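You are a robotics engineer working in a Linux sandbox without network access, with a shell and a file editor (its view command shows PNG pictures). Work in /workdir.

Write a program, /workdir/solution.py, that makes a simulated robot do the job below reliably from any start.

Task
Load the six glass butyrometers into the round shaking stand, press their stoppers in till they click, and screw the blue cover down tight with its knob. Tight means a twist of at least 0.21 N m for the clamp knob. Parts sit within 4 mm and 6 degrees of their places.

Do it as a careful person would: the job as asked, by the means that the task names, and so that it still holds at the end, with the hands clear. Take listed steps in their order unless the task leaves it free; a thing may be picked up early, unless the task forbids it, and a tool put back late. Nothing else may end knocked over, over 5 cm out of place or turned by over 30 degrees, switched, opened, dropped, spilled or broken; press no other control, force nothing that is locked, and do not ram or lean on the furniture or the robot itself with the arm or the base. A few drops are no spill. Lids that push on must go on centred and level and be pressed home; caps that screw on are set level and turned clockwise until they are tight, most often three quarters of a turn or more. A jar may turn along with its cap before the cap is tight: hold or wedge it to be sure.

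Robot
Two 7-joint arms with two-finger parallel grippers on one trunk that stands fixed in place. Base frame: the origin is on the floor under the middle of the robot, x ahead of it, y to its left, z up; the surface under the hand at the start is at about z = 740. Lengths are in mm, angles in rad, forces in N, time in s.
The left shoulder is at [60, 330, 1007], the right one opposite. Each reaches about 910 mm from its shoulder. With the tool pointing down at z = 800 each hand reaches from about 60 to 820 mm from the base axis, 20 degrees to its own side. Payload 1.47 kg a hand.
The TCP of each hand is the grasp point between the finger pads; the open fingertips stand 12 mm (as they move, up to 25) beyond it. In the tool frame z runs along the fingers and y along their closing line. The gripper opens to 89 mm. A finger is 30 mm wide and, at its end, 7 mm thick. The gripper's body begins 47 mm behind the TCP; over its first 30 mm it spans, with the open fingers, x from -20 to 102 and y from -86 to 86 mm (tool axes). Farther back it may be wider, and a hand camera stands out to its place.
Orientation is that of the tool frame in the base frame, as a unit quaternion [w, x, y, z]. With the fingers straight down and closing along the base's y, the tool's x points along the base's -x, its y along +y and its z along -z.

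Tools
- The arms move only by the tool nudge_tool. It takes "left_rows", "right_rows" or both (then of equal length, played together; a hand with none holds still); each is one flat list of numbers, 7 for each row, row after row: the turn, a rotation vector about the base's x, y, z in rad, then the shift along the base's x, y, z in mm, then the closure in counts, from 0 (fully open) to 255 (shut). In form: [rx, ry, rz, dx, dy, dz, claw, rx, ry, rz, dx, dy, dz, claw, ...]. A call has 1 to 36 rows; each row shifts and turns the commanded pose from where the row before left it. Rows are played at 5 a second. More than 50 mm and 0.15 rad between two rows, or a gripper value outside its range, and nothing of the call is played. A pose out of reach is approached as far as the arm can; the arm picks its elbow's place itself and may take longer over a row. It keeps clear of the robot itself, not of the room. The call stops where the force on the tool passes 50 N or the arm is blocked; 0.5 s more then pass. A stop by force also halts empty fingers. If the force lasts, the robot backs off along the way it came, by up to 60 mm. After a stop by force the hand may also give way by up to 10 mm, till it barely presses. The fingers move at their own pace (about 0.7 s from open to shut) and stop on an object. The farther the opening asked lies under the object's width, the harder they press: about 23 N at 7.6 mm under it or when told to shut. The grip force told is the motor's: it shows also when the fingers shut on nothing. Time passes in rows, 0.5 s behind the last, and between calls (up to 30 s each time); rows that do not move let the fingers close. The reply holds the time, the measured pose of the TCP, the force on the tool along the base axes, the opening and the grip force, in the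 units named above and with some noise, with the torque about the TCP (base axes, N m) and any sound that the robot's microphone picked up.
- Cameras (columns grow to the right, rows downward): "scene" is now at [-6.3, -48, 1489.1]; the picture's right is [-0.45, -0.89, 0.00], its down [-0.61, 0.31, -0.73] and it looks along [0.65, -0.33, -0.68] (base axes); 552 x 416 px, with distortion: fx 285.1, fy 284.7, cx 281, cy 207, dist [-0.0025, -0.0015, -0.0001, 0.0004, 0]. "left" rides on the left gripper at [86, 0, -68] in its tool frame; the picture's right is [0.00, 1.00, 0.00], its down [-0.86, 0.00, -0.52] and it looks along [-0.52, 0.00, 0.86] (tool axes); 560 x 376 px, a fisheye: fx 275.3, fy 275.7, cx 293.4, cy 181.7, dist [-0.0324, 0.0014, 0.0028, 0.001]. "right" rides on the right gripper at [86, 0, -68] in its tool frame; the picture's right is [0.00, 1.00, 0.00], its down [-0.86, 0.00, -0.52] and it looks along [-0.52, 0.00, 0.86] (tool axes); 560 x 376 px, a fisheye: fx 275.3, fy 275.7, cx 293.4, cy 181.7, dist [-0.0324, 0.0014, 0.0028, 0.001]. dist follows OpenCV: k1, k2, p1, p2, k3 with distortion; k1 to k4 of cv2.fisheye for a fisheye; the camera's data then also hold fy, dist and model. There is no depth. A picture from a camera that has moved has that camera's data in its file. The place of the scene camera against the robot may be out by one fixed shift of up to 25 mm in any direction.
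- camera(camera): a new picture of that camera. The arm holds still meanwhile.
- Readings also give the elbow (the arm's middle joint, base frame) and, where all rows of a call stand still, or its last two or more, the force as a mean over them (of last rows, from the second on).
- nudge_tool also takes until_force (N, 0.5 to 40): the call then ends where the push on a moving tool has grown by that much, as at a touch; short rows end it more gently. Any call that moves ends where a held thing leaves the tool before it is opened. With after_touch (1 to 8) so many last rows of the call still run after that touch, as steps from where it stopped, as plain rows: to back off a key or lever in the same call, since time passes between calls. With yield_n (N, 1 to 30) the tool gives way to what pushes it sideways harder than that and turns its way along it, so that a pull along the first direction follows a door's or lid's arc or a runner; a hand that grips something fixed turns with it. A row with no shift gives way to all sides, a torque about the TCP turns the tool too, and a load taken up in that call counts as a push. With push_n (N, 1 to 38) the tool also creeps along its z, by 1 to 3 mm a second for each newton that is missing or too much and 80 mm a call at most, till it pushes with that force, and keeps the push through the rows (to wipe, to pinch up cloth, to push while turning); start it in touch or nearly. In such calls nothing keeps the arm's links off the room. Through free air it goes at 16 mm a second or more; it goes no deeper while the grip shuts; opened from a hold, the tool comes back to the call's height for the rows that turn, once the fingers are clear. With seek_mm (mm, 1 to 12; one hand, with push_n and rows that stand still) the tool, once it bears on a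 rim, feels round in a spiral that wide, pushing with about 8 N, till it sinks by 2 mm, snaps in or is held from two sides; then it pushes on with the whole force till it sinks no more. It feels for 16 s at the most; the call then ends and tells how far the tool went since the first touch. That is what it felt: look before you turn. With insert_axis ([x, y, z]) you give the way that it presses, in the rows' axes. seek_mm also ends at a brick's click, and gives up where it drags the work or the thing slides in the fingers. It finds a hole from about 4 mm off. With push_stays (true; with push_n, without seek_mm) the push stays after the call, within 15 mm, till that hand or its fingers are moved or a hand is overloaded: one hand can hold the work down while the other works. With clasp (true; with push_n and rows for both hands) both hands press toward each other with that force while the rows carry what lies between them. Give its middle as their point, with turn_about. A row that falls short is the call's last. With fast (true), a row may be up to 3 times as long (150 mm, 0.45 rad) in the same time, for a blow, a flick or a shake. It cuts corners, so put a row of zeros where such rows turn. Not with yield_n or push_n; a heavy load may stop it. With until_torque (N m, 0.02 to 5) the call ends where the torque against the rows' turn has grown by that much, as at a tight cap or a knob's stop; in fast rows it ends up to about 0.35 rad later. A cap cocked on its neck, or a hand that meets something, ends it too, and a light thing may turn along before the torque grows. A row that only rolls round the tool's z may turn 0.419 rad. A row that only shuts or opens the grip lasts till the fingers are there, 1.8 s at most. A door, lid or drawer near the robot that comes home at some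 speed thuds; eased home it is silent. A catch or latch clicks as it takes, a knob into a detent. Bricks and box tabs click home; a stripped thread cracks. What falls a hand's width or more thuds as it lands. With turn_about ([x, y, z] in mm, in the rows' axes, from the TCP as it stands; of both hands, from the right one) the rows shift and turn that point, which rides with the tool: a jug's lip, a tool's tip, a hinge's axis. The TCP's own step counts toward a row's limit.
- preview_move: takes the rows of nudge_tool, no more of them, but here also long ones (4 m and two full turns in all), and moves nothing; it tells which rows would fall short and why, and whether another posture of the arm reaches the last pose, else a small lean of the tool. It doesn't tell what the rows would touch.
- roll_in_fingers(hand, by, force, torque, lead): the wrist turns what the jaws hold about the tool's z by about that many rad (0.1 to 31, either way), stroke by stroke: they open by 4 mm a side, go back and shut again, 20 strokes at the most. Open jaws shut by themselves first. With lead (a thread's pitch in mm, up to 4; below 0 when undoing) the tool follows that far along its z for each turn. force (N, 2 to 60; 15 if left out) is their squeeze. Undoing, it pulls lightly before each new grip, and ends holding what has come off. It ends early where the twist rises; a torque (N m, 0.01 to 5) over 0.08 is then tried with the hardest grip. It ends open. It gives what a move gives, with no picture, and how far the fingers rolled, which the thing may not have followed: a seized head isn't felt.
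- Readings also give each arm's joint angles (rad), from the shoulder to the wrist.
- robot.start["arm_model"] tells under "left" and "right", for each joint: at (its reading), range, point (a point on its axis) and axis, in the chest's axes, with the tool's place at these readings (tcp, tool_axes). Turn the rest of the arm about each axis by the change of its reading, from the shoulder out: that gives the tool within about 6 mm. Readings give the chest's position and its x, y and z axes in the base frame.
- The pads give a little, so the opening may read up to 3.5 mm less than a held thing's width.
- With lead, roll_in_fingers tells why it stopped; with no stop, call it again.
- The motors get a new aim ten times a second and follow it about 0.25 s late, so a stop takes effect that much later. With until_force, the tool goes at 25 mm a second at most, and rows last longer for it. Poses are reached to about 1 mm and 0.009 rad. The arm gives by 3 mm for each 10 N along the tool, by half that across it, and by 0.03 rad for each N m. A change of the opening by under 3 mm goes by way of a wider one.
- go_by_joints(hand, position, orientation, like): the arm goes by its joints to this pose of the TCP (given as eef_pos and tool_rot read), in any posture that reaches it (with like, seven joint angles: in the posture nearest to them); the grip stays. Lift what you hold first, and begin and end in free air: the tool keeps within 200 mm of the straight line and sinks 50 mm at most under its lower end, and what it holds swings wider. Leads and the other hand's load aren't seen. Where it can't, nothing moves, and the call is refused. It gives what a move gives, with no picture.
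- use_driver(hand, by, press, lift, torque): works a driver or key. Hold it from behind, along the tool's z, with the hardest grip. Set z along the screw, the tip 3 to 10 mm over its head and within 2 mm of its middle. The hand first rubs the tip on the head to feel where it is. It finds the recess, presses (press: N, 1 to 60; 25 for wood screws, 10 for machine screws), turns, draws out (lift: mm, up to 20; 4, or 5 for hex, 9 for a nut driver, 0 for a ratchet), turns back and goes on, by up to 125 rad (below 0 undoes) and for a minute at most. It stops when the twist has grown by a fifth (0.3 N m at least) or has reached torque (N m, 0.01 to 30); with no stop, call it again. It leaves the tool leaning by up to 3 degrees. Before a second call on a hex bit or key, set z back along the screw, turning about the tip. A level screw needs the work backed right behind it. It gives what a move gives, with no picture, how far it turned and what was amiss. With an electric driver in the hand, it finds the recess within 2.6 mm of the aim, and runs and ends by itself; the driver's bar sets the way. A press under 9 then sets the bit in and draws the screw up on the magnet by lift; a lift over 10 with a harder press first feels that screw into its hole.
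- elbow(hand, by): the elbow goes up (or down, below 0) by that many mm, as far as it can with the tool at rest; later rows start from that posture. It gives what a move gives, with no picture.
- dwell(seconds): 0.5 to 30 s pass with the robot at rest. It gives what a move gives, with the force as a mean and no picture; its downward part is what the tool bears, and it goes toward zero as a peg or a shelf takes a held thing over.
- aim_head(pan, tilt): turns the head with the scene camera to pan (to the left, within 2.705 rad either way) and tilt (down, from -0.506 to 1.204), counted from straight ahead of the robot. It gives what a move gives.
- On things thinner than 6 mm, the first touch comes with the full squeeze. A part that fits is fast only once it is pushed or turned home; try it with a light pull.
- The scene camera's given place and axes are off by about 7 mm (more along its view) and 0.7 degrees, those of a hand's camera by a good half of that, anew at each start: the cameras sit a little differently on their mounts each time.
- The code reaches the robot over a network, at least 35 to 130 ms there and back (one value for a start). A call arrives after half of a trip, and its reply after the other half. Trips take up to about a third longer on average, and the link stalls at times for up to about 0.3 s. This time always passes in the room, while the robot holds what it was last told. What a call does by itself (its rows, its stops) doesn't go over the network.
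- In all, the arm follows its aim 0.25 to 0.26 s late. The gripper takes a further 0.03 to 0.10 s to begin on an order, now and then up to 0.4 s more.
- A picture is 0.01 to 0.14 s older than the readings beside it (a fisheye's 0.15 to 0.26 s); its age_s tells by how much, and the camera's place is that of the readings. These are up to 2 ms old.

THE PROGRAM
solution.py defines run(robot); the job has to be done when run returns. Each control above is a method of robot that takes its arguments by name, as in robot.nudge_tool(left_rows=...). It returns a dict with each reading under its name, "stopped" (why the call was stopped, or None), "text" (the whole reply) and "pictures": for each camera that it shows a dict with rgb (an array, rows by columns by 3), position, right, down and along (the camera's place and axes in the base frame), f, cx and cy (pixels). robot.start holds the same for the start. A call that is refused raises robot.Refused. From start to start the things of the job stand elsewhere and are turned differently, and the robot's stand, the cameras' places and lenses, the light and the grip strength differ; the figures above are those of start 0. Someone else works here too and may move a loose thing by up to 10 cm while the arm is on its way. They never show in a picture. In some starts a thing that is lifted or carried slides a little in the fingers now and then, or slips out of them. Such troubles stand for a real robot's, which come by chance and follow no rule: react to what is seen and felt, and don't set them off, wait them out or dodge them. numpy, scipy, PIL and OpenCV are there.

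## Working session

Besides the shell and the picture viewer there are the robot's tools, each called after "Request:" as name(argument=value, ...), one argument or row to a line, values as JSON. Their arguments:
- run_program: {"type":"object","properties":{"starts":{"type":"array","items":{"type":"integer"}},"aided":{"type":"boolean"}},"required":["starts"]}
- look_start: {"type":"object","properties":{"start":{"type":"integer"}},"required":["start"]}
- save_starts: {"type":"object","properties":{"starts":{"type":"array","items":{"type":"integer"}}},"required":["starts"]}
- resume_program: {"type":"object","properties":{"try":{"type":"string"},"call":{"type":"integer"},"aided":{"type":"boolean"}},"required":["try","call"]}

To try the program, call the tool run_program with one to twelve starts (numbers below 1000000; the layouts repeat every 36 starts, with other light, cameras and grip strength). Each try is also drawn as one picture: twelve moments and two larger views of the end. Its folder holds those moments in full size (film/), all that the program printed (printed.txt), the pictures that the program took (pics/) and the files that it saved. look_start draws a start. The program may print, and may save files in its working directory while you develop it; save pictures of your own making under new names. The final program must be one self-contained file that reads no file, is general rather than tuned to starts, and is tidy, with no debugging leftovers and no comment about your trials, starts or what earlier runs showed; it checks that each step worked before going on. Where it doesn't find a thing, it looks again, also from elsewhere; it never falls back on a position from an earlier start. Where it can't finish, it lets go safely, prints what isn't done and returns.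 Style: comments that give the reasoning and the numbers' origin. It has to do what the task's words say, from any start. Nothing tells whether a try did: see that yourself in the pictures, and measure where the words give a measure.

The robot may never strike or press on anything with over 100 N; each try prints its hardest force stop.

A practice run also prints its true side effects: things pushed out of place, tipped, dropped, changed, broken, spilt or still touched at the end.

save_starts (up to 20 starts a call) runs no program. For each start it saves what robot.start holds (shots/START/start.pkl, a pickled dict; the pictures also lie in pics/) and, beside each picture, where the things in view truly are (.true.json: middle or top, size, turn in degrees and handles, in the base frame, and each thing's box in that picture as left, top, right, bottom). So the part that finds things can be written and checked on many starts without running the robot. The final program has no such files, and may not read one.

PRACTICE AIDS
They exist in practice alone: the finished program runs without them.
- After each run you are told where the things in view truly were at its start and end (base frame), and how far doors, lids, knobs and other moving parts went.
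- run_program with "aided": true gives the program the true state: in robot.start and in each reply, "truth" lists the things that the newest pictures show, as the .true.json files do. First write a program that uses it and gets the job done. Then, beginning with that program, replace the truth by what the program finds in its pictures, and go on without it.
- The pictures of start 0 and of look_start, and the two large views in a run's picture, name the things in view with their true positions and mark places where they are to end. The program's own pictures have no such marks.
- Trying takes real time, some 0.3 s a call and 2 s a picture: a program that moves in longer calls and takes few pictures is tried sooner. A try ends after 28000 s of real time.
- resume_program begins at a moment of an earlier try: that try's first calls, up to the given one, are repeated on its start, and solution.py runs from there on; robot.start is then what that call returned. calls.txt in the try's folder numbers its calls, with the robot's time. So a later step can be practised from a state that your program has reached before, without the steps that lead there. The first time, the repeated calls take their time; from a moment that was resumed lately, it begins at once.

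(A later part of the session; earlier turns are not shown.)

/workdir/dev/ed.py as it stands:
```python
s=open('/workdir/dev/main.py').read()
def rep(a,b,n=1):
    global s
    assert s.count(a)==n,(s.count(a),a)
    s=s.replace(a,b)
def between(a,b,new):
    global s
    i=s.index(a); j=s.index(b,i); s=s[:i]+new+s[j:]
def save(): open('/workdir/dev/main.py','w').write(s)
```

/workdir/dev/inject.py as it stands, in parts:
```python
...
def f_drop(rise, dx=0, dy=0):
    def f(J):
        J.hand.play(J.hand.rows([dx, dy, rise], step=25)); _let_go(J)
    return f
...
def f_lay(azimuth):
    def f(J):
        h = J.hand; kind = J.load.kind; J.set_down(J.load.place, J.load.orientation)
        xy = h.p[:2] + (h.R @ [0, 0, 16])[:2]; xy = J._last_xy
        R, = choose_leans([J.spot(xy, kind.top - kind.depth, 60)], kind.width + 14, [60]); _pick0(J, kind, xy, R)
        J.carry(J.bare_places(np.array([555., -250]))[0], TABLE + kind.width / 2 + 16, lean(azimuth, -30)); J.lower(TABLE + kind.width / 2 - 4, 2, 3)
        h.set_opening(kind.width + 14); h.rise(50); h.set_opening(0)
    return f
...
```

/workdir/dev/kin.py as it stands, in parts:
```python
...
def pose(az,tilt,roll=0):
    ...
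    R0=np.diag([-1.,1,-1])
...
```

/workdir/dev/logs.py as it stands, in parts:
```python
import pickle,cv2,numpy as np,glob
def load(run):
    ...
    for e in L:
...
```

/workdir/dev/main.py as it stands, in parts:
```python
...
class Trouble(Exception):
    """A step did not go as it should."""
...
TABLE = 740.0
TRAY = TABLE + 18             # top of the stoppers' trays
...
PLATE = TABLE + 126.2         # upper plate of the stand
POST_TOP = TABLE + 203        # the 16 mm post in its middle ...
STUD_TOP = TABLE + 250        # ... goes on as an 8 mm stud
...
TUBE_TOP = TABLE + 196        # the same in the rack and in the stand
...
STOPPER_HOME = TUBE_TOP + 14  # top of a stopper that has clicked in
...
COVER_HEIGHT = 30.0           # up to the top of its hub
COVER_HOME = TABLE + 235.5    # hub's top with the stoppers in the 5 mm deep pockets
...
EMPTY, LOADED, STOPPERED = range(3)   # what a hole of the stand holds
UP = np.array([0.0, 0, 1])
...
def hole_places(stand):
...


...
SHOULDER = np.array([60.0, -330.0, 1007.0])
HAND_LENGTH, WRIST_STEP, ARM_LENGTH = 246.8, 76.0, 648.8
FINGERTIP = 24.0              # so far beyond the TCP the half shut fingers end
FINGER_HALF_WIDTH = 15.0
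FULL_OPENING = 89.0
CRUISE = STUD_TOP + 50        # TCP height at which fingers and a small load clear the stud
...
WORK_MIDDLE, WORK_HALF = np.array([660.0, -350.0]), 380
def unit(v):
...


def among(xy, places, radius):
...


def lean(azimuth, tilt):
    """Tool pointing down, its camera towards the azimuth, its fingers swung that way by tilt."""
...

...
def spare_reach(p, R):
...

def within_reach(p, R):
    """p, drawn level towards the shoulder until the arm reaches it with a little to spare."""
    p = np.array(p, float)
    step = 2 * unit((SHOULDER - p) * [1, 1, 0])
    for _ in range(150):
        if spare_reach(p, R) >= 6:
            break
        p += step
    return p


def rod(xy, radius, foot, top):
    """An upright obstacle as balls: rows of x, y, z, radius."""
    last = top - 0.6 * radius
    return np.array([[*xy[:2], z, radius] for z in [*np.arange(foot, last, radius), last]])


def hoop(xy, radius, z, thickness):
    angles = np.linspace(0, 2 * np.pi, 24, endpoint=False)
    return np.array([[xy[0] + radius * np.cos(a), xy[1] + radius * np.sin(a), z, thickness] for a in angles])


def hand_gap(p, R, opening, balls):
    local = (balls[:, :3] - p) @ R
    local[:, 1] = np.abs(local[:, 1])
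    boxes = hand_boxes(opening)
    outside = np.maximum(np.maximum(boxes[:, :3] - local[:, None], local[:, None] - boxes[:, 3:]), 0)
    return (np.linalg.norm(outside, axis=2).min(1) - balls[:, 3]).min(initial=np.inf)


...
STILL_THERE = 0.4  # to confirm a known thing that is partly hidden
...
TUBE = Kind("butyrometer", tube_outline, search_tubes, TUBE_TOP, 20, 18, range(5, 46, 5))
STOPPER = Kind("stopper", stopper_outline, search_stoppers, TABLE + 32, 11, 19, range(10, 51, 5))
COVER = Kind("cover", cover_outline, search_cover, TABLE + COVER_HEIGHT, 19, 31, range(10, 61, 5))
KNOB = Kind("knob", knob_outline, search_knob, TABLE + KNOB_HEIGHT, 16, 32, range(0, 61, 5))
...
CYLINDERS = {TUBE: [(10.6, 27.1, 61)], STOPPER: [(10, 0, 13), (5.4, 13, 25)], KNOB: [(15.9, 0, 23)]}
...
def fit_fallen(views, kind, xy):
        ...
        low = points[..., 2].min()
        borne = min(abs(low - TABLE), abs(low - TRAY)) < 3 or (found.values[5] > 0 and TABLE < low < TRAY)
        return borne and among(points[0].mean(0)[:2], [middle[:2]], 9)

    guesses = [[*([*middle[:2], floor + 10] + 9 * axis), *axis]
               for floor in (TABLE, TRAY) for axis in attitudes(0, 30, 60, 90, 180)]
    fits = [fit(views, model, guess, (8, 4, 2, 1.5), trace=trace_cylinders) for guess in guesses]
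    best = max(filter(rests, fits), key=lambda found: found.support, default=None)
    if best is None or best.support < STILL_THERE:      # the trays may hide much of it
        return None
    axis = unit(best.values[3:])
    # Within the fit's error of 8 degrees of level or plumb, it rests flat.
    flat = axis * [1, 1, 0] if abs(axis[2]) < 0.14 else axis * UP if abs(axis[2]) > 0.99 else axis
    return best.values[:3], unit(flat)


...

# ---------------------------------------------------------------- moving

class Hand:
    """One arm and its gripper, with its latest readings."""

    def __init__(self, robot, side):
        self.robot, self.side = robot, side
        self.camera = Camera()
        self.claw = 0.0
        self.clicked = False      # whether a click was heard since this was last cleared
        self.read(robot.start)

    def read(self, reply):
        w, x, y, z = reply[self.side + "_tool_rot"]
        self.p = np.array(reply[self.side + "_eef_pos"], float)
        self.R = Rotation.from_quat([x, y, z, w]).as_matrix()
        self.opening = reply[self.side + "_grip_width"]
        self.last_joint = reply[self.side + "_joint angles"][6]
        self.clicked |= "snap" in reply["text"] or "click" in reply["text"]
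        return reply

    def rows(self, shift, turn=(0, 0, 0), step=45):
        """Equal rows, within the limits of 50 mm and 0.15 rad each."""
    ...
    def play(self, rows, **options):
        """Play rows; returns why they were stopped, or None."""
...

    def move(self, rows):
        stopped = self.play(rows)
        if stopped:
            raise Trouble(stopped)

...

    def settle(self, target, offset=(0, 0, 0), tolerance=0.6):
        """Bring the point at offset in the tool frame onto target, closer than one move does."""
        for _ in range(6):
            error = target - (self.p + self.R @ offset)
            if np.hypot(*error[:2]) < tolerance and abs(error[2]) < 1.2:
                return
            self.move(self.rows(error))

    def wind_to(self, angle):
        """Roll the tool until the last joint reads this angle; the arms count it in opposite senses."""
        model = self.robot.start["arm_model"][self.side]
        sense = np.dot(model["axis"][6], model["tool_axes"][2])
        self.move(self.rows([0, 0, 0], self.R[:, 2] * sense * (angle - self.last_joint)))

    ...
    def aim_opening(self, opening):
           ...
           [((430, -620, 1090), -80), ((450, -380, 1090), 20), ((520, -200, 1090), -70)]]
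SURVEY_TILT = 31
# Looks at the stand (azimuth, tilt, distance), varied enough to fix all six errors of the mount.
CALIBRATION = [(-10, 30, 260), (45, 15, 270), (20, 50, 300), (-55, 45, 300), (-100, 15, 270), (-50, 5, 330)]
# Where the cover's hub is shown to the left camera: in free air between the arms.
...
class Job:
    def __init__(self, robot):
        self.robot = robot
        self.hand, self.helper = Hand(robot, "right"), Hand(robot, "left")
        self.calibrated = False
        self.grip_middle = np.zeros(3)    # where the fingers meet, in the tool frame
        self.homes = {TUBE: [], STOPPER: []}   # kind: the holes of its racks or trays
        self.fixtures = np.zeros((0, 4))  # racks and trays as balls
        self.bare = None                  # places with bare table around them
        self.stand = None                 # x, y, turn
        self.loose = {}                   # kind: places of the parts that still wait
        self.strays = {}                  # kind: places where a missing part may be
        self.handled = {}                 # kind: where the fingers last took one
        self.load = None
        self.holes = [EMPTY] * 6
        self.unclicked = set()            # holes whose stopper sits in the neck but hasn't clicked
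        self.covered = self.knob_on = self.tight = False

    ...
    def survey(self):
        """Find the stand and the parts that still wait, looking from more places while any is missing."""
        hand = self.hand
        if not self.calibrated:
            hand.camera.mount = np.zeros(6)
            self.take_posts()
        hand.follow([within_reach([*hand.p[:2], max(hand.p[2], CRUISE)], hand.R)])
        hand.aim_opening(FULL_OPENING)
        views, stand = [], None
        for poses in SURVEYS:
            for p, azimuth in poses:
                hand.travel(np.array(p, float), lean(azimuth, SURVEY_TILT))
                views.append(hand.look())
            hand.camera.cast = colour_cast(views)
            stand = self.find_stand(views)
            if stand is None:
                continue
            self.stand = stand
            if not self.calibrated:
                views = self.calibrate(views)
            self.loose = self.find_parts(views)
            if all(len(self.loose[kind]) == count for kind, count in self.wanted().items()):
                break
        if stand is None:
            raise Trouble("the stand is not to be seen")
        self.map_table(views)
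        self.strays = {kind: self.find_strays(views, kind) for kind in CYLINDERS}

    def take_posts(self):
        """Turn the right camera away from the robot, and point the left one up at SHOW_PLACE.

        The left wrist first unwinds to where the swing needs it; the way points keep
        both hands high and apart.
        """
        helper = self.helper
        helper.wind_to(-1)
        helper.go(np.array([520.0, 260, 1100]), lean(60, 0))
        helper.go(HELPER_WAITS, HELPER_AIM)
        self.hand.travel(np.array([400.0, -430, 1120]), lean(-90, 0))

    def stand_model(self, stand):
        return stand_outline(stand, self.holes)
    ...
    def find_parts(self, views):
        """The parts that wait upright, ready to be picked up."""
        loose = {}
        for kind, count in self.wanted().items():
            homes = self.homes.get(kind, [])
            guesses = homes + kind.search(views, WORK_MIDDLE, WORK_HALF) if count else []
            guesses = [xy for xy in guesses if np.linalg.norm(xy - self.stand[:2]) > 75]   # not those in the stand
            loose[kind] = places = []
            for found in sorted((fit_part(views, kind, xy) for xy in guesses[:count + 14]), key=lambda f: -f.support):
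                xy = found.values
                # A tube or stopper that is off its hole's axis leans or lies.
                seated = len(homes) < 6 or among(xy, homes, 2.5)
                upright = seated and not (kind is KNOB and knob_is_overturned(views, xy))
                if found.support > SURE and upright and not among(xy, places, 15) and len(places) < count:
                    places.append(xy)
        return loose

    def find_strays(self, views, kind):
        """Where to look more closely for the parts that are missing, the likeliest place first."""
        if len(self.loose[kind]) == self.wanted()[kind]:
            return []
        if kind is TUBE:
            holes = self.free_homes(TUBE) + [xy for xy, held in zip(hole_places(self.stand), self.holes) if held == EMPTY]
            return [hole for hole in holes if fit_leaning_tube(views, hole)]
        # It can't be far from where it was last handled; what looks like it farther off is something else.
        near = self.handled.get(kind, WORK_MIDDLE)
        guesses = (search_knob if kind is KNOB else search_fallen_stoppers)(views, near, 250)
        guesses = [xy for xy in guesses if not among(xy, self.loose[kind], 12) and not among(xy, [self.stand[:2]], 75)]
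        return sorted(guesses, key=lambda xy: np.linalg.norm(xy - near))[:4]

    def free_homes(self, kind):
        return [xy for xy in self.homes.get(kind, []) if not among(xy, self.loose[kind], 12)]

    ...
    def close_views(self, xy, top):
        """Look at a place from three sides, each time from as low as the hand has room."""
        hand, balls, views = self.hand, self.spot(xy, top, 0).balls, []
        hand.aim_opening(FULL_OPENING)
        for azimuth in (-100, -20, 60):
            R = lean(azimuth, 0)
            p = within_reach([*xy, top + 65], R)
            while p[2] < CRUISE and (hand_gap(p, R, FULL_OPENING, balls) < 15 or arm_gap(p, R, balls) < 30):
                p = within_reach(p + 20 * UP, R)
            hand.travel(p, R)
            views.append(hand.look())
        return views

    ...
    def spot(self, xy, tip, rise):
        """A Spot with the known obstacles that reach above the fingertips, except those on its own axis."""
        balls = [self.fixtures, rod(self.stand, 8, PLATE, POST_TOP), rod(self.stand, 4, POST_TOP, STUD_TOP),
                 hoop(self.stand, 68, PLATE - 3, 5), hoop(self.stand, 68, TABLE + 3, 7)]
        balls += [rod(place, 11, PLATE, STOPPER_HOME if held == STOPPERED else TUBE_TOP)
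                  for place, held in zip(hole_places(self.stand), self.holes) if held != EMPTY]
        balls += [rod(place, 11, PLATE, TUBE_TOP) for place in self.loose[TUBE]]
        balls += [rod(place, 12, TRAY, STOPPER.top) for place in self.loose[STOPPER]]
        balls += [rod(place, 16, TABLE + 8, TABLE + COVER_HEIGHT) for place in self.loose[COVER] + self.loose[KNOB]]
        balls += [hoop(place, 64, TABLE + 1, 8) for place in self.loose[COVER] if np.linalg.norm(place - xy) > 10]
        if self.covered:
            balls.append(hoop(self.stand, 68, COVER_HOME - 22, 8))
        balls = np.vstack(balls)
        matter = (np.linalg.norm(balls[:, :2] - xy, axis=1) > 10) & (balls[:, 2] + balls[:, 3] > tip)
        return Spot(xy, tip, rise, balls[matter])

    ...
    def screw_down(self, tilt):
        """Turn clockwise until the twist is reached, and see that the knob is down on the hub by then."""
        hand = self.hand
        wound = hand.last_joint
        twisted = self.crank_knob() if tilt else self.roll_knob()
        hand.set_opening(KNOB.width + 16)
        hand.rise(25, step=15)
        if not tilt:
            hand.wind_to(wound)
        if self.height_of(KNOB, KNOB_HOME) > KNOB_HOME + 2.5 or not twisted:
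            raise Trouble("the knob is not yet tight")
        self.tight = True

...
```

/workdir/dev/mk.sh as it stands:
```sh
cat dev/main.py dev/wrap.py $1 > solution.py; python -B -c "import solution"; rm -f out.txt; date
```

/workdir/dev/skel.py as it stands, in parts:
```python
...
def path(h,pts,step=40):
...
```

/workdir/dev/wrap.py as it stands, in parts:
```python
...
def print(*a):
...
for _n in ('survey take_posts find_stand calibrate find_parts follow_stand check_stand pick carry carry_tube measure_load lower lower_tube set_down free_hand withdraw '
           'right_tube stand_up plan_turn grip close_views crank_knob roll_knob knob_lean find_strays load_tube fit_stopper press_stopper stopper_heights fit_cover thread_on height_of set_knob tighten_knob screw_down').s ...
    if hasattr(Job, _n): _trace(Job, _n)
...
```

View /workdir/v/a.png

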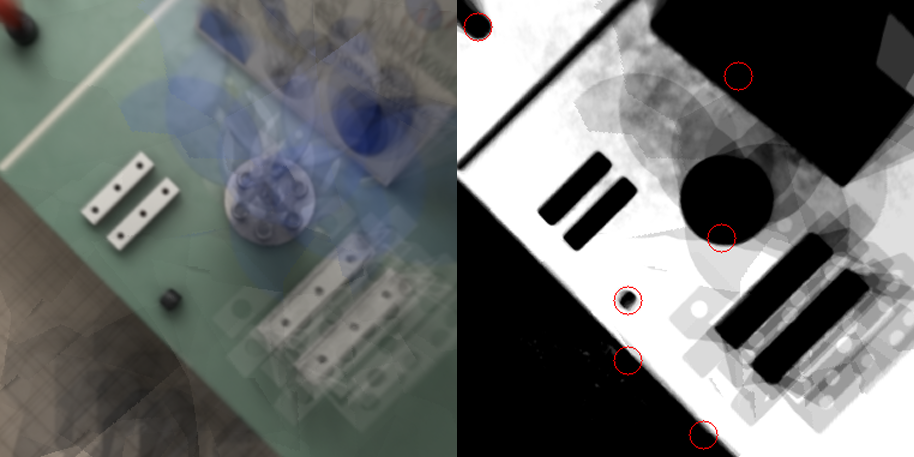

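```bash
cd /workdir/dev && python - <<'E'
exec(open('ed.py').read())
between('def within_reach(','def rod(','''def within_reach(p, R, spare=6):
    """p, drawn level towards the shoulder until the arm reaches it with this much to spare."""
    p = np.array(p, float)
    step = 2 * unit((SHOULDER - p) * [1, 1, 0])
    for _ in range(200):
        if spare_reach(p, R) >= spare:
            break
        p += step
    return p


''')
between('def hoop(','def hand_gap(','''def drum(xy, radius, top):
    """The wall of a wide round obstacle, as balls.  It goes down to the table even
    where the thing overhangs, since the hand comes from above."""
    angles = np.linspace(0, 2 * np.pi, 28, endpoint=False)
    ring = xy[:2] + (radius - 8) * np.c_[np.cos(angles), np.sin(angles)]
    return np.array([[x, y, z, 8] for z in np.arange(top - 6, TABLE, -16) for x, y in ring])


''')
between('        balls = [self.fixtures, rod(self.stand','        balls = np.vstack(balls)','''        balls = [self.fixtures, rod(self.stand, 8, PLATE, POST_TOP), rod(self.stand, 4, POST_TOP, STUD_TOP),
                 drum(self.stand, 74, COVER_HOME - 17 if self.covered else PLATE)]
        balls += [rod(place, 11, PLATE, STOPPER_HOME if held == STOPPERED else TUBE_TOP)
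                  for place, held in zip(hole_places(self.stand), self.holes) if held != EMPTY]
        balls += [rod(place, 11, PLATE, TUBE_TOP) for place in self.loose[TUBE]]
        balls += [rod(place, 12, TRAY, STOPPER.top) for place in self.loose[STOPPER]]
        balls += [rod(place, 16, TABLE + 8, TABLE + COVER_HEIGHT) for place in self.loose[COVER] + self.loose[KNOB]]
        balls += [drum(place, 72, TABLE + 8) for place in self.loose[COVER] if np.linalg.norm(place - xy) > 10]
''')
rep("""        self.last_joint = reply[self.side + "_joint angles"][6]
""","""        self.force = np.linalg.norm(reply[self.side + "_force"])
        self.joints = reply[self.side + "_joint angles"]
""")
rep("(angle - self.last_joint)","(angle - self.joints[6])")
rep("wound = hand.last_joint","wound = hand.joints[6]")
between('    def move(self, rows):','    def settle(','''    def move(self, rows, **options):
        stopped = self.play(rows, **options)
        if stopped:
            raise Trouble(stopped)

    def follow(self, points, **options):
        self.move([row for a, b in zip([self.p, *points], points) for row in self.rows(b - a)], **options)

    def go(self, p, R, step=45):
        """Straight to a pose.  Rows that fall short don't stop a call, so the readings must tell."""
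        for attempt in range(4):
            shift, turn = p - self.p, Rotation.from_matrix(R @ self.R.T).as_rotvec()
            far, askew = np.linalg.norm(shift), np.linalg.norm(turn)
            if attempt and far < 4 and askew < (0.009 if attempt < 3 else 0.02):
                return
            if attempt == 3 or self.force > BUMP or (attempt and (far > 25 or askew > 0.05)):
                break
            self.move(self.rows(shift, turn * (askew > 0.008), step))   # the wrist ignores smaller turns
        self.stuck = True
        raise Trouble("the %s hand doesn't get to its place" % self.side)

    def travel(self, p, R, height=CRUISE):
        """Up to height, across and down, keeping within reach, which shrinks with height."""
        def column(foot, orientation):
            levels = np.linspace(foot[2], height, int(abs(height - foot[2]) // 45) + 2)[1:]
            return [within_reach([*foot[:2], z], orientation) for z in levels if height > foot[2] + 3]

        self.follow(column(self.p, self.R))
        down = column(p, R)[::-1] + [p]
        # Near half a turn, the short way round may be the one that the last joint can't take.
        if Rotation.from_matrix(R @ self.R.T).magnitude() > 2.5:
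            self.go(within_reach((self.p + down[0]) / 2, lean(-30, 10), 20), lean(-30, 10))
        self.go(down[0], R)
        if len(down) > 1:
            self.follow(down[1:], until_force=BUMP)     # things may have been moved since the last look
            self.go(p, R)

''')
rep("""        self.clicked = False      # whether a click was heard since this was last cleared
""","""        self.clicked = False      # whether a click was heard since this was last cleared
        self.stuck = False        # whether a move fell short since this was last cleared
""")
rep("""# ---------------------------------------------------------------- moving

""","""# ---------------------------------------------------------------- moving

BUMP = 12     # N; well above the noise and the weight of any part, so the hand has met something


""")
rep("""        hand.follow([within_reach([*hand.p[:2], max(hand.p[2], CRUISE)], hand.R)])
        hand.aim_opening(FULL_OPENING)
        views, stand = [], None
""","""        hand.follow([within_reach([*hand.p[:2], max(hand.p[2], CRUISE)], hand.R)])
        hand.aim_opening(FULL_OPENING)
        if hand.stuck:
            self.untangle()
        views, stand = [], None
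""")
rep("""        self.strays = {kind: self.find_strays(views, kind) for kind in CYLINDERS}
""","""        self.strays = {kind: self.find_strays(views, kind) for kind in CYLINDERS}
        self.doubted = []
""")
rep("""        self.hand.travel(np.array([400.0, -430, 1120]), lean(-90, 0))

""","""        self.hand.travel(*POST)
        self.posture = self.hand.joints

    def untangle(self):
        \"\"\"A move that fell short may have left the arm in an awkward posture; go back to the first one.\"\"\"
        hand = self.hand
        hand.follow([within_reach(hand.p + 90 * UP, hand.R)])    # moving by its joints, it may sink by 50 mm
        if hand.p[2] > CRUISE + 40:
            x, y, z, w = map(float, Rotation.from_matrix(POST[1]).as_quat())
            hand.read(self.robot.go_by_joints(hand="right", position=POST[0].tolist(), orientation=[w, x, y, z],
                                              like=self.posture))
        hand.stuck = False

""")
rep("""SURVEY_TILT = 31
""","""SURVEY_TILT = 31
POST = np.array([400.0, -430, 1120]), lean(-90, 0)      # where the right hand begins them
""")
rep("""        self.calibrated = False
""","""        self.calibrated = False
        self.posture = None               # the right arm's joints at its POST
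""")
rep("""        self.handled = {}  ""","""        self.doubted = []                 # places where a close look didn't find a part as expected
        self.handled = {}  """)
rep("""            guesses = [xy for xy in guesses if np.linalg.norm(xy - self.stand[:2]) > 75]   # not those in the stand
""","""            guesses = [xy for xy in guesses if not among(xy, [self.stand[:2]], 75) and not among(xy, self.doubted, 8)]
""")
rep("""        if best is None or best.support < STILL_THERE:
            raise Trouble("the %s is not where it was" % kind.name)
""","""        if best is None or best.support < STILL_THERE:
            self.doubted.append(xy)
            raise Trouble("the %s is not where it was" % kind.name)
""")
between("        # It can't be far from where it was last handled","    def free_homes(","""        guesses = [xy for xy in (search_knob if kind is KNOB else search_fallen_stoppers)(views, WORK_MIDDLE, WORK_HALF)
                   if among(xy, [SHOULDER[:2]], TABLE_REACH) and not among(xy, [self.stand[:2]], 75)
                   and not among(xy, self.loose[kind], 12)]
        return sorted(guesses[:3], key=lambda xy: np.linalg.norm(xy - self.handled.get(kind, WORK_MIDDLE)))

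""")
rep("""FINGERTIP = 24.0  ""","""TABLE_REACH = 880             # so far from the shoulder these reach a thing on the table
FINGERTIP = 24.0  """)
rep("""            p = within_reach([*xy, top + 65], R)
""","""            p = within_reach([*xy, top + 65], R, 30)
""")
rep("p = within_reach(p + 20 * UP, R)","p = within_reach(p + 20 * UP, R, 30)")
save()
E
python -c "import main"; grep -n "step=" main.py | grep -i follow; python ev.py 02 2>/dev/null | grep MOVED | sed 's/ hand.*//; s/\.0//g; s/ [0-9]*\.\.[0-9]* [^ ]*//' | head -30
```

```text
     MOVED clamp knob [601, -199]->[579, -251] yaw -76->-77
     MOVED clamp knob [579, -251]->[563, -286] yaw -77->-76
     MOVED clamp knob [617, -218]->[569, -216] yaw -75->-75
     MOVED clamp knob [569, -216]->[535, -215] yaw -75->-74
     MOVED shaking stand [654, -389]->[670, -431] yaw -138->-140
     MOVED shaking stand [670, -431]->[685, -469] yaw -140->-141
     MOVED stand cover [823, -291]->[823, -332] yaw -138->-138
     MOVED shaking stand [659, -373]->[619, -347] yaw -141->-143
     MOVED shaking stand [619, -347]->[595, -332] yaw -143->-143
     MOVED shaking stand [659, -372]->[683, -411] yaw -143->-142
     MOVED shaking stand [682, -412]->[675, -421] yaw -140->-121
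     MOVED shaking stand [675, -421]->[633, -422] yaw -121->-100
     MOVED clamp knob [599, -200]->[573, -226] yaw -97->-93
     MOVED clamp knob [573, -226]->[528, -270] yaw -93->-89
     MOVED clamp knob [506, -147]->[653, -122] yaw -179->106
     MOVED clamp knob [653, -122]->[588, -94] yaw 106->162
     MOVED clamp knob [490, -189]->[638, 106] yaw -79->56
     MOVED clamp knob [638, 106]->[617, 85] yaw 56->42
     MOVED clamp knob [155, -74]->[156, -64] yaw -52->-7
     MOVED clamp knob [490, -155]->[473, -186] yaw -87->-3
     MOVED clamp knob [473, -186]->[481, -222] yaw -3->55
     MOVED clamp knob [530, -162]->[959, -356] yaw -79->-3
     MOVED clamp knob [959, -356]->[1056, -632] yaw -3->94
     MOVED clamp knob [779, -122]->[809, -85] yaw -127->-127
     MOVED clamp knob [809, -85]->[817, -75] yaw -127->-127
     MOVED clamp knob [780, -102]->[809, -48] yaw -112->-116
     MOVED clamp knob [528, -321]->[523, -318] yaw -40->-41
     MOVED stand cover [849, -273]->[868, -246] yaw -133->-132
     MOVED stand cover [868, -246]->[902, -200] yaw -132->-132
```

```bash
cd /workdir/dev && python - <<'E'
exec(open('ed.py').read())
rep("if attempt == 3 or self.force > BUMP or (attempt and (far > 25 or askew > 0.05)):","if attempt == 3 or (attempt and (far > 25 or askew > 0.05 or self.force > BUMP)):")
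save()
s=open('wrap.py').read()
s=s.replace("'right_tube stand_up","'untangle right_tube stand_up")
open('wrap.py','w').write(s)
E
cat >> inject.py <<'E'
def tangle():
    old = Job.take_step
    def once(J):
        Job.take_step = old; h = J.hand
        for xy in ((995, -3), (943, 93), (989, 127)):
            for az in (-100, -20, 60):
                h.travel(within_reach([*xy, 845], lean(az, 0)), lean(az, 0))
        h.stuck = True; raise Trouble('injected')
    Job.take_step = once
E
cat > x4.py <<'E'
_SCENARIOS = {
 9: [(STOPPER, 1, f_drop(25)), (STOPPER, 4, f_drop(35))],
 22: [tangle, (KNOB, 1, f_lay(50))],
 25: [(STOPPER, 2, f_drop(40)), (KNOB, 1, f_lay(-100))],
 7: [(STOPPER, 1, f_drop(33)), (STOPPER, 3, f_drop(21)), (STOPPER, 5, f_drop(12))],
 15: [(STOPPER, 1, f_drop(50)), (STOPPER, 3, f_drop(26)), (STOPPER, 6, f_drop(38))],
}
E
cd ..; cat dev/inject.py dev/x4.py > dev/xx.py; sh dev/mk.sh dev/xx.py
```

```text
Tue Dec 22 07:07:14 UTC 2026
```

Request:
run_program(
  starts=[9,22,25,7,15],
  aided=true,
)

```text
start 9: the program ran to its end; ended at 459 s after 322 calls; force stops 0; side effects: pressed on walls with the arm or base; picture: runs/029_start9/film.png
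truly, at the start (base frame, mm): shaking stand middle [691.0, -426.0, 865.0], turned -147.0 degrees; butyrometer middle [502.0, -446.0, 841.0], turned -135.0 degrees; butyrometer middle [442.0, -506.0, 841.0], turned -135.0 degrees; butyrometer middle [555.0, -499.0, 841.0], turned -135.0 degrees; butyrometer middle [495.0, -559.0, 841.0], turned -135.0 degrees; butyrometer middle [608.0, -552.0, 841.0], turned -135.0 degrees; butyrometer middle [548.0, -612.0, 841.0], turned -135.0 degrees; stand cover middle [867.0, -249.0, 755.0], turned -138.0 degrees; rubber stopper middle [646.0, -172.0, 759.0], turned -135.0 degrees; rubber stopper middle [688.0, -130.0, 759.0], turned -135.0 degrees; rubber stopper middle [682.0, -209.0, 759.0], turned -135.0 degrees; rubber stopper middle [725.0, -166.0, 759.0], turned -135.0 degrees; rubber stopper middle [719.0, -246.0, 759.0], turned -135.0 degrees; rubber stopper middle [762.0, -203.0, 759.0], turned -135.0 degrees; clamp knob middle [720.0, -91.0, 751.0], turned -136.0 degrees
truly, at the end (base frame, mm): shaking stand middle [691.0, -426.0, 865.0], turned -147.0 degrees; butyrometer middle [689.0, -374.0, 841.0], turned -145.0 degrees; butyrometer middle [647.0, -454.0, 841.0], turned -145.0 degrees; butyrometer middle [738.0, -450.0, 841.0], turned -145.0 degrees; butyrometer middle [694.0, -478.0, 841.0], turned -85.0 degrees; butyrometer middle [734.0, -398.0, 841.0], turned -175.0 degrees; butyrometer middle [645.0, -401.0, 841.0], turned -85.0 degrees; stand cover middle [867.0, -249.0, 755.0], turned -138.0 degrees; rubber stopper middle [646.0, -172.0, 759.0], turned -135.0 degrees; rubber stopper middle [688.0, -130.0, 759.0], turned -135.0 degrees; rubber stopper middle [682.0, -209.0, 759.0], turned -135.0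 degrees; rubber stopper middle [725.0, -166.0, 759.0], turned -135.0 degrees; rubber stopper middle [688.0, -258.0, 753.0], turned 58.0 degrees; rubber stopper middle [762.0, -203.0, 759.0], turned -135.0 degrees; clamp knob middle [720.0, -91.0, 751.0], turned -136.0 degrees
[218] Trouble: the stopper is not in the fingers
[242] Trouble: stopped in row 8 (right hand): the arm was blocked; the commanded pose is now the measured one
[269] Trouble: stopped in row 7 (right hand): the arm was blocked (forearm on something outside); the commanded pose is now the measured one
[293] Trouble: stopped in row 7 (right hand): the arm was blocked (forearm on something outside); the commanded pose is now the measured one
[320] Trouble: stopped in row 7 (right hand): the arm was blocked (forearm on something outside); the commanded pose is now the measured one
[322] Trouble while withdrawing: stopped in row 2 (right hand): the arm was blocked (forearm on something outside); the commanded pose is now the measured one
[322] Not done: 6 stopper(s) to put in, 1 cover(s) to put in, 1 knob(s) to put in, the knob to tighten.

start 22: the program ran to its end; ended at 1066 s after 641 calls; force stops 0; side effects: none; picture: runs/029_start22/film.png
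truly, at the start (base frame, mm): shaking stand middle [707.0, -418.0, 865.0], turned -130.0 degrees; butyrometer middle [502.0, -446.0, 841.0], turned -135.0 degrees; butyrometer middle [442.0, -506.0, 841.0], turned -135.0 degrees; butyrometer middle [555.0, -499.0, 841.0], turned -135.0 degrees; butyrometer middle [495.0, -559.0, 841.0], turned -135.0 degrees; butyrometer middle [608.0, -552.0, 841.0], turned -135.0 degrees; butyrometer middle [548.0, -612.0, 841.0], turned -135.0 degrees; stand cover middle [828.0, -280.0, 755.0], turned -133.0 degrees; rubber stopper middle [646.0, -172.0, 759.0], turned -135.0 degrees; rubber stopper middle [688.0, -130.0, 759.0], turned -135.0 degrees; rubber stopper middle [682.0, -209.0, 759.0], turned -135.0 degrees; rubber stopper middle [725.0, -166.0, 759.0], turned -135.0 degrees; rubber stopper middle [719.0, -246.0, 759.0], turned -135.0 degrees; rubber stopper middle [762.0, -203.0, 759.0], turned -135.0 degrees; clamp knob middle [855.0, -124.0, 751.0], turned -103.0 degrees
truly, at the end (base frame, mm): shaking stand middle [707.0, -418.0, 865.0], turned -130.0 degrees; butyrometer middle [689.0, -370.0, 841.0], turned -135.0 degrees; butyrometer middle [674.0, -459.0, 841.0], turned -125.0 degrees; butyrometer middle [757.0, -428.0, 841.0], turned -124.0 degrees; butyrometer middle [656.0, -410.0, 841.0], turned -75.0 degrees; butyrometer middle [740.0, -378.0, 841.0], turned -164.0 degrees; stand cover middle [707.0, -419.0, 960.0], turned -130.0 degrees; rubber stopper middle [674.0, -459.0, 937.0], turned -126.0 degrees; rubber stopper middle [656.0, -410.0, 937.0], turned 174.0 degrees; rubber stopper middle [740.0, -378.0, 937.0], turned -105.0 degrees; rubber stopper middle [689.0, -370.0, 937.0], turned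 -145.0 degrees; rubber stopper middle [758.0, -428.0, 937.0], turned -135.0 degrees; rubber stopper middle [726.0, -467.0, 937.0], turned -145.0 degrees; clamp knob middle [539.0, -257.0, 756.0], turned -42.0 degrees
[70] Trouble: injected
[452] Trouble: the knob is not in the fingers
[498] Trouble: the hand has no room at the fallen knob
[545] Trouble: the hand has no room at the fallen knob
[591] Trouble: the hand has no reach or no room for this
[638] Trouble: the hand has no room at the fallen knob
[641] Not done: 1 knob(s) to put in, the knob to tighten.

start 25: the program ran to its end; ended at 1603 s after 758 calls; force stops 0; side effects: none; picture: runs/029_start25/film.png
truly, at the start (base frame, mm): shaking stand middle [713.0, -417.0, 865.0], turned -127.0 degrees; butyrometer middle [502.0, -446.0, 841.0], turned -135.0 degrees; butyrometer middle [442.0, -506.0, 841.0], turned -135.0 degrees; butyrometer middle [555.0, -499.0, 841.0], turned -135.0 degrees; butyrometer middle [495.0, -559.0, 841.0], turned -135.0 degrees; butyrometer middle [608.0, -552.0, 841.0], turned -135.0 degrees; butyrometer middle [548.0, -612.0, 841.0], turned -135.0 degrees; stand cover middle [842.0, -275.0, 755.0], turned -135.0 degrees; rubber stopper middle [646.0, -172.0, 759.0], turned -135.0 degrees; rubber stopper middle [688.0, -130.0, 759.0], turned -135.0 degrees; rubber stopper middle [682.0, -209.0, 759.0], turned -135.0 degrees; rubber stopper middle [725.0, -166.0, 759.0], turned -135.0 degrees; rubber stopper middle [762.0, -203.0, 759.0], turned -135.0 degrees; clamp knob middle [849.0, -100.0, 751.0], turned -162.0 degrees
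truly, at the end (base frame, mm): shaking stand middle [713.0, -417.0, 865.0], turned -127.0 degrees; butyrometer middle [692.0, -370.0, 841.0], turned -124.0 degrees; butyrometer middle [681.0, -458.0, 841.0], turned -125.0 degrees; butyrometer middle [660.0, -411.0, 841.0], turned -65.0 degrees; butyrometer middle [744.0, -376.0, 841.0], turned -165.0 degrees; stand cover middle [713.0, -416.0, 960.0], turned -127.0 degrees; rubber stopper middle [692.0, -370.0, 937.0], turned -146.0 degrees; rubber stopper middle [660.0, -411.0, 937.0], turned -146.0 degrees; rubber stopper middle [733.0, -464.0, 937.0], turned -72.0 degrees; rubber stopper middle [681.0, -458.0, 937.0], turned -116.0 degrees; rubber stopper middle [764.0, -424.0, 937.0], turned -135.0 degrees; rubber stopper middle [744.0, -376.0, 937.0], turned -105.0 degrees; clamp knob middle [713.0, -417.0, 987.0], turned 20.0 degrees
[239] Trouble: the stopper is not in the fingers
[600] Trouble: the knob is not in the fingers
[758] Done: six butyrometers loaded and stoppered, the cover on and its knob tight.

start 7: the program ran to its end; ended at 1668 s after 812 calls; force stops 0; side effects: none; picture: runs/029_start7/film.png
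truly, at the start (base frame, mm): shaking stand middle [661.0, -418.0, 865.0], turned -109.0 degrees; butyrometer middle [502.0, -446.0, 841.0], turned -135.0 degrees; butyrometer middle [442.0, -506.0, 841.0], turned -135.0 degrees; butyrometer middle [555.0, -499.0, 841.0], turned -135.0 degrees; butyrometer middle [495.0, -559.0, 841.0], turned -135.0 degrees; butyrometer middle [608.0, -552.0, 841.0], turned -135.0 degrees; butyrometer middle [548.0, -612.0, 841.0], turned -135.0 degrees; stand cover middle [900.0, -317.0, 755.0], turned -133.0 degrees; rubber stopper middle [646.0, -172.0, 759.0], turned -135.0 degrees; rubber stopper middle [688.0, -130.0, 759.0], turned -135.0 degrees; rubber stopper middle [682.0, -209.0, 759.0], turned -135.0 degrees; rubber stopper middle [725.0, -166.0, 759.0], turned -135.0 degrees; rubber stopper middle [719.0, -246.0, 759.0], turned -135.0 degrees; rubber stopper middle [762.0, -203.0, 759.0], turned -135.0 degrees; clamp knob middle [756.0, -100.0, 751.0], turned -169.0 degrees
truly, at the end (base frame, mm): shaking stand middle [661.0, -418.0, 865.0], turned -109.0 degrees; butyrometer middle [609.0, -427.0, 841.0], turned -165.0 degrees; butyrometer middle [627.0, -378.0, 841.0], turned -117.0 degrees; butyrometer middle [679.0, -369.0, 841.0], turned -166.0 degrees; butyrometer middle [644.0, -467.0, 841.0], turned -95.0 degrees; stand cover middle [661.0, -417.0, 960.0], turned -109.0 degrees; rubber stopper middle [644.0, -467.0, 937.0], turned -106.0 degrees; rubber stopper middle [609.0, -427.0, 937.0], turned -165.0 degrees; rubber stopper middle [694.0, -456.0, 937.0], turned 4.0 degrees; rubber stopper middle [627.0, -378.0, 937.0], turned -126.0 degrees; rubber stopper middle [712.0, -407.0, 937.0], turned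 -138.0 degrees; rubber stopper middle [679.0, -369.0, 937.0], turned -96.0 degrees; clamp knob middle [661.0, -418.0, 987.0], turned -150.0 degrees
[212] Trouble: the stopper is not in the fingers
[264] Trouble: the stopper is not in the fingers
[439] Trouble: the stopper is not in the fingers
[812] Done: six butyrometers loaded and stoppered, the cover on and its knob tight.

start 15: the program ran to its end; ended at 1660 s after 868 calls; force stops 0; side effects: none; picture: runs/029_start15/film.png
truly, at the start (base frame, mm): shaking stand middle [655.0, -370.0, 865.0], turned -121.0 degrees; butyrometer middle [502.0, -446.0, 841.0], turned -135.0 degrees; butyrometer middle [442.0, -506.0, 841.0], turned -135.0 degrees; butyrometer middle [555.0, -499.0, 841.0], turned -135.0 degrees; butyrometer middle [495.0, -559.0, 841.0], turned -135.0 degrees; butyrometer middle [608.0, -552.0, 841.0], turned -135.0 degrees; butyrometer middle [548.0, -612.0, 841.0], turned -135.0 degrees; stand cover middle [862.0, -269.0, 755.0], turned -144.0 degrees; rubber stopper middle [646.0, -172.0, 759.0], turned -135.0 degrees; rubber stopper middle [688.0, -130.0, 759.0], turned -135.0 degrees; rubber stopper middle [682.0, -209.0, 759.0], turned -135.0 degrees; rubber stopper middle [725.0, -166.0, 759.0], turned -135.0 degrees; rubber stopper middle [719.0, -246.0, 759.0], turned -135.0 degrees; rubber stopper middle [762.0, -203.0, 759.0], turned -135.0 degrees; clamp knob middle [911.0, -149.0, 751.0], turned -157.0 degrees
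truly, at the end (base frame, mm): shaking stand middle [655.0, -370.0, 865.0], turned -121.0 degrees; butyrometer middle [707.0, -372.0, 841.0], turned -120.0 degrees; butyrometer middle [603.0, -369.0, 841.0], turned -175.0 degrees; butyrometer middle [683.0, -326.0, 841.0], turned -85.0 degrees; butyrometer middle [680.0, -415.0, 841.0], turned -172.0 degrees; butyrometer middle [631.0, -325.0, 841.0], turned -123.0 degrees; butyrometer middle [629.0, -415.0, 841.0], turned -114.0 degrees; stand cover middle [862.0, -269.0, 755.0], turned -144.0 degrees; rubber stopper middle [644.0, -211.0, 750.0], turned 55.0 degrees; rubber stopper middle [688.0, -130.0, 759.0], turned -135.0 degrees; rubber stopper middle [680.0, -415.0, 937.0], turned 92.0 degrees; rubber stopper middle [725.0, -166.0, 759.0], turned -135.0 degrees; rubber stopper middle [708.0, -371.0, 937.0], turned 14.0 degrees; rubber stopper middle [683.0, -326.0, 937.0], turned -174.0 degrees; clamp knob middle [911.0, -149.0, 751.0], turned -157.0 degrees
[67] Trouble: stopped in row 4 (right hand): the held thing left the tool; the commanded pose is now the measured one
[215] Trouble: the stopper is not in the fingers
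[407] Trouble: the stopper is not in the fingers
[498] Trouble: stopped in row 6 (right hand): the held thing left the tool; the commanded pose is now the measured one
[678] Trouble: the stopper is not in the fingers
[726] Trouble: the hand has no room at the fallen stopper
[772] Trouble: the hand has no room at the fallen stopper
[819] Trouble: the hand has no room at the fallen stopper
[865] Trouble: the hand has no room at the fallen stopper
[868] Not done: 3 stopper(s) to put in, 1 cover(s) to put in, 1 knob(s) to put in, the knob to tighten.
```

```bash
cd /workdir && python - <<'E'
import sys; sys.path.insert(0,'dev')
from rp import *
def show(run,a,b):
    L=pickle.load(open('runs/%s/log.pkl'%run,'rb'))
    for i in range(a,b):
        n,kw,r,tag=L[i]
        if n in('camera','dwell'): continue
        w,x,y,z=r['right_tool_rot']; R=Rotation.from_quat([x,y,z,w]).as_matrix()
        print(i,n[:5],tag[-16:],r['right_eef_pos'],'az%.0f t%.0f'%(np.degrees(np.arctan2(R[1,0],R[0,0])),np.degrees(np.arcsin(R[2,0]))),np.round(r['right_joint angles'],1).tolist(),np.round(r['right_elbow']).tolist(),(r['stopped'] or '')[:45])
show('029_start9',219,250)
E
```

```text
219 nudge /free_hand [718.4, -244.3, 929.7] az-20 t15 [-2.4, -0.7, 2.4, 1.5, 0.4, 0.9, 0.3] [238.0, -214.0, 1215.0] 
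220 nudge /survey [720.0, -244.0, 1037.2] az-20 t15 [-2.4, -0.6, 2.3, 1.2, 0.4, 1.2, 0.3] [235.0, -230.0, 1223.0] 
221 nudge /survey [468.8, -471.9, 1132.7] az-30 t31 [-2.4, 0.8, 2.5, 2.2, -0.8, 1.2, 0.8] [-48.0, -467.0, 1246.0] 
224 nudge /survey [560.7, -350.1, 1128.6] az-30 t31 [-2.2, 0.4, 2.4, 2.0, -0.7, 1.1, 1.0] [45.0, -407.0, 1296.0] 
227 nudge /survey [638.4, -229.5, 1117.1] az-30 t31 [-2.1, -0.1, 2.3, 1.7, -0.4, 1.0, 0.9] [126.0, -288.0, 1295.0] 
230 nudge /survey [640.6, -110.0, 1090.3] az10 t31 [-2.1, -0.1, 2.5, 1.8, -0.1, 0.7, 0.2] [130.0, -283.0, 1290.0] 
233 nudge /survey [719.2, -330.9, 1091.0] az-20 t31 [-2.4, -0.3, 2.4, 1.6, 0.1, 0.8, 0.3] [183.0, -275.0, 1275.0] 
236 nudge /survey [599.9, -559.7, 1089.1] az-60 t31 [-2.4, -0.1, 2.0, 1.8, -0.3, 0.9, 0.9] [135.0, -324.0, 1295.0] 
239 nudge /survey [429.5, -620.0, 1088.7] az-80 t31 [-2.6, 0.5, 2.3, 2.1, -0.9, 1.3, 1.4] [-13.0, -425.0, 1279.0] 
242 nudge /survey [440.5, -510.6, 1093.0] az-36 t31 [-2.6, 0.8, 2.5, 2.4, -0.9, 1.1, 0.9] [-77.0, -460.0, 1237.0] stopped in row 8 (right hand): the arm was bl
243 nudge /free_hand [439.9, -511.5, 1092.7] az-36 t31 [-2.6, 0.8, 2.5, 2.4, -0.9, 1.1, 0.9] [-75.0, -460.0, 1237.0] 
244 nudge /survey [439.9, -511.4, 1092.7] az-36 t31 [-2.6, 0.8, 2.5, 2.4, -0.9, 1.1, 0.9] [-78.0, -463.0, 1235.0] 
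245 nudge /survey [468.3, -470.2, 1130.3] az-30 t31 [-2.4, 0.8, 2.5, 2.2, -0.8, 1.2, 0.8] [-49.0, -466.0, 1246.0] 
248 nudge /survey [562.2, -349.3, 1129.6] az-30 t31 [-2.2, 0.3, 2.5, 2.0, -0.7, 1.1, 1.0] [45.0, -397.0, 1295.0] 
```

View /workdir/runs/029_start9/film/11_459s.png

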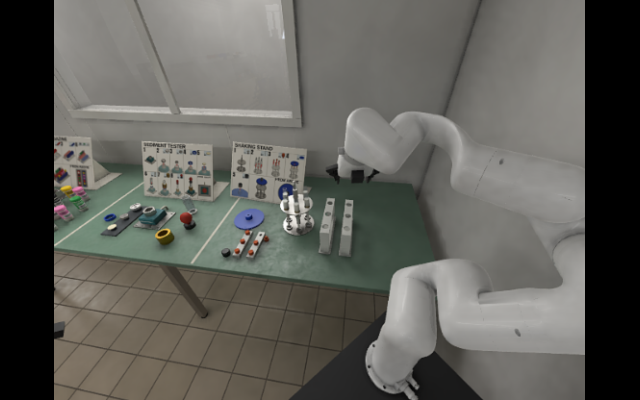

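```bash
cd /workdir && cat > dev/elb.py <<'E'
import sys; sys.path.insert(0,'/workdir/dev')
from rp import *
import collections
W=collections.defaultdict(list)
for run in sorted(sum([glob.glob('/workdir/runs/'+p+'*') for p in sys.argv[1:]],[])):
    try: L=pickle.load(open(run+'/log.pkl','rb'))
    except Exception: continue
    for i,(n,kw,r,tag) in enumerate(L):
        if 'right_elbow' in r:
            e=r['right_elbow']; p=r['right_eef_pos']
            key=tag.split('/')[-1]+(' @%d,%d'%(round(p[0],-1),round(p[1],-1)) if tag.endswith(('survey','take_posts')) else '')
            W[key].append((e[0]+e[1],run.split('/')[-1],i,np.round(p).tolist(),np.round(e).tolist()))
for k,v in sorted(W.items(),key=lambda kv:min(kv[1])[0])[:14]: print('%-26s n%4d med %4.0f min %4.0f'%(k,len(v),np.median([x[0] for x in v]),min(v)[0]),*min(v)[1:])
E
python dev/elb.py 020 024 026 027 028 029; python - <<'E'
import pickle
L=pickle.load(open('/workdir/runs/029_start9/log.pkl','rb'))
for i in (242,269,293,320,322): print(i,L[i][2]['right_elbow'],L[i][2]['right_eef_pos'],L[i][2]['right_force'])
E
```

```text
free_hand                  n 106 med   71 min -554 029_start9 321 [442.0, -516.0, 1096.0] [-72.0, -482.0, 1231.0]
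survey @440,-520           n   3 med -551 min -554 029_start9 320 [442.0, -516.0, 1096.0] [-75.0, -479.0, 1224.0]
withdraw                   n  87 med  -45 min -548 029_start9 322 [436.0, -507.0, 1099.0] [-80.0, -468.0, 1231.0]
survey @450,-380           n 133 med -107 min -542 029_start22 476 [450.0, -380.0, 1091.0] [-86.0, -456.0, 1236.0]
survey @440,-530           n   2 med -541 min -541 029_start9 295 [441.0, -526.0, 1094.0] [-74.0, -468.0, 1236.0]
survey @440,-510           n   3 med -537 min -541 029_start9 244 [440.0, -511.0, 1093.0] [-78.0, -463.0, 1235.0]
survey @470,-470           n 319 med -115 min -531 029_start9 272 [469.0, -473.0, 1129.0] [-46.0, -486.0, 1237.0]
stopper_heights            n 242 med  -29 min -486 026_start5 326 [585.0, -453.0, 1046.0] [22.0, -509.0, 1241.0]
pick                       n6079 med   24 min -470 029_start9 171 [441.0, -505.0, 1038.0] [-42.0, -428.0, 1268.0]
load_tube                  n1494 med  -40 min -466 029_start9 183 [443.0, -506.0, 1080.0] [-36.0, -431.0, 1270.0]
grip                       n1980 med   92 min -459 029_start9 176 [441.0, -505.0, 966.0] [-29.0, -430.0, 1273.0]
survey @430,-620           n 141 med   76 min -453 029_start9 290 [430.0, -618.0, 1088.0] [-13.0, -440.0, 1276.0]
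survey @560,-350           n 311 med  -79 min -367 029_start9 276 [562.0, -350.0, 1130.0] [49.0, -416.0, 1293.0]
calibrate                  n 632 med  -27 min -336 026_start16 24 [500.0, -448.0, 1044.0] [-21.0, -315.0, 1294.0]
242 [-77.3, -460.0, 1237.2] [440.5, -510.6, 1093.0] [0.1, -0.3, 0.6]
269 [-74.8, -476.4, 1228.7] [438.7, -520.4, 1089.9] [-0.3, -0.3, -0.2]
293 [-74.2, -466.3, 1235.1] [441.3, -526.2, 1094.0] [-1.6, -0.4, -0.6]
320 [-74.9, -478.9, 1224.2] [442.4, -516.0, 1095.7] [0.9, 2.8, 1.2]
322 [-79.9, -468.0, 1230.6] [435.8, -507.1, 1099.2] [-1.3, -0.7, -0.5]
```

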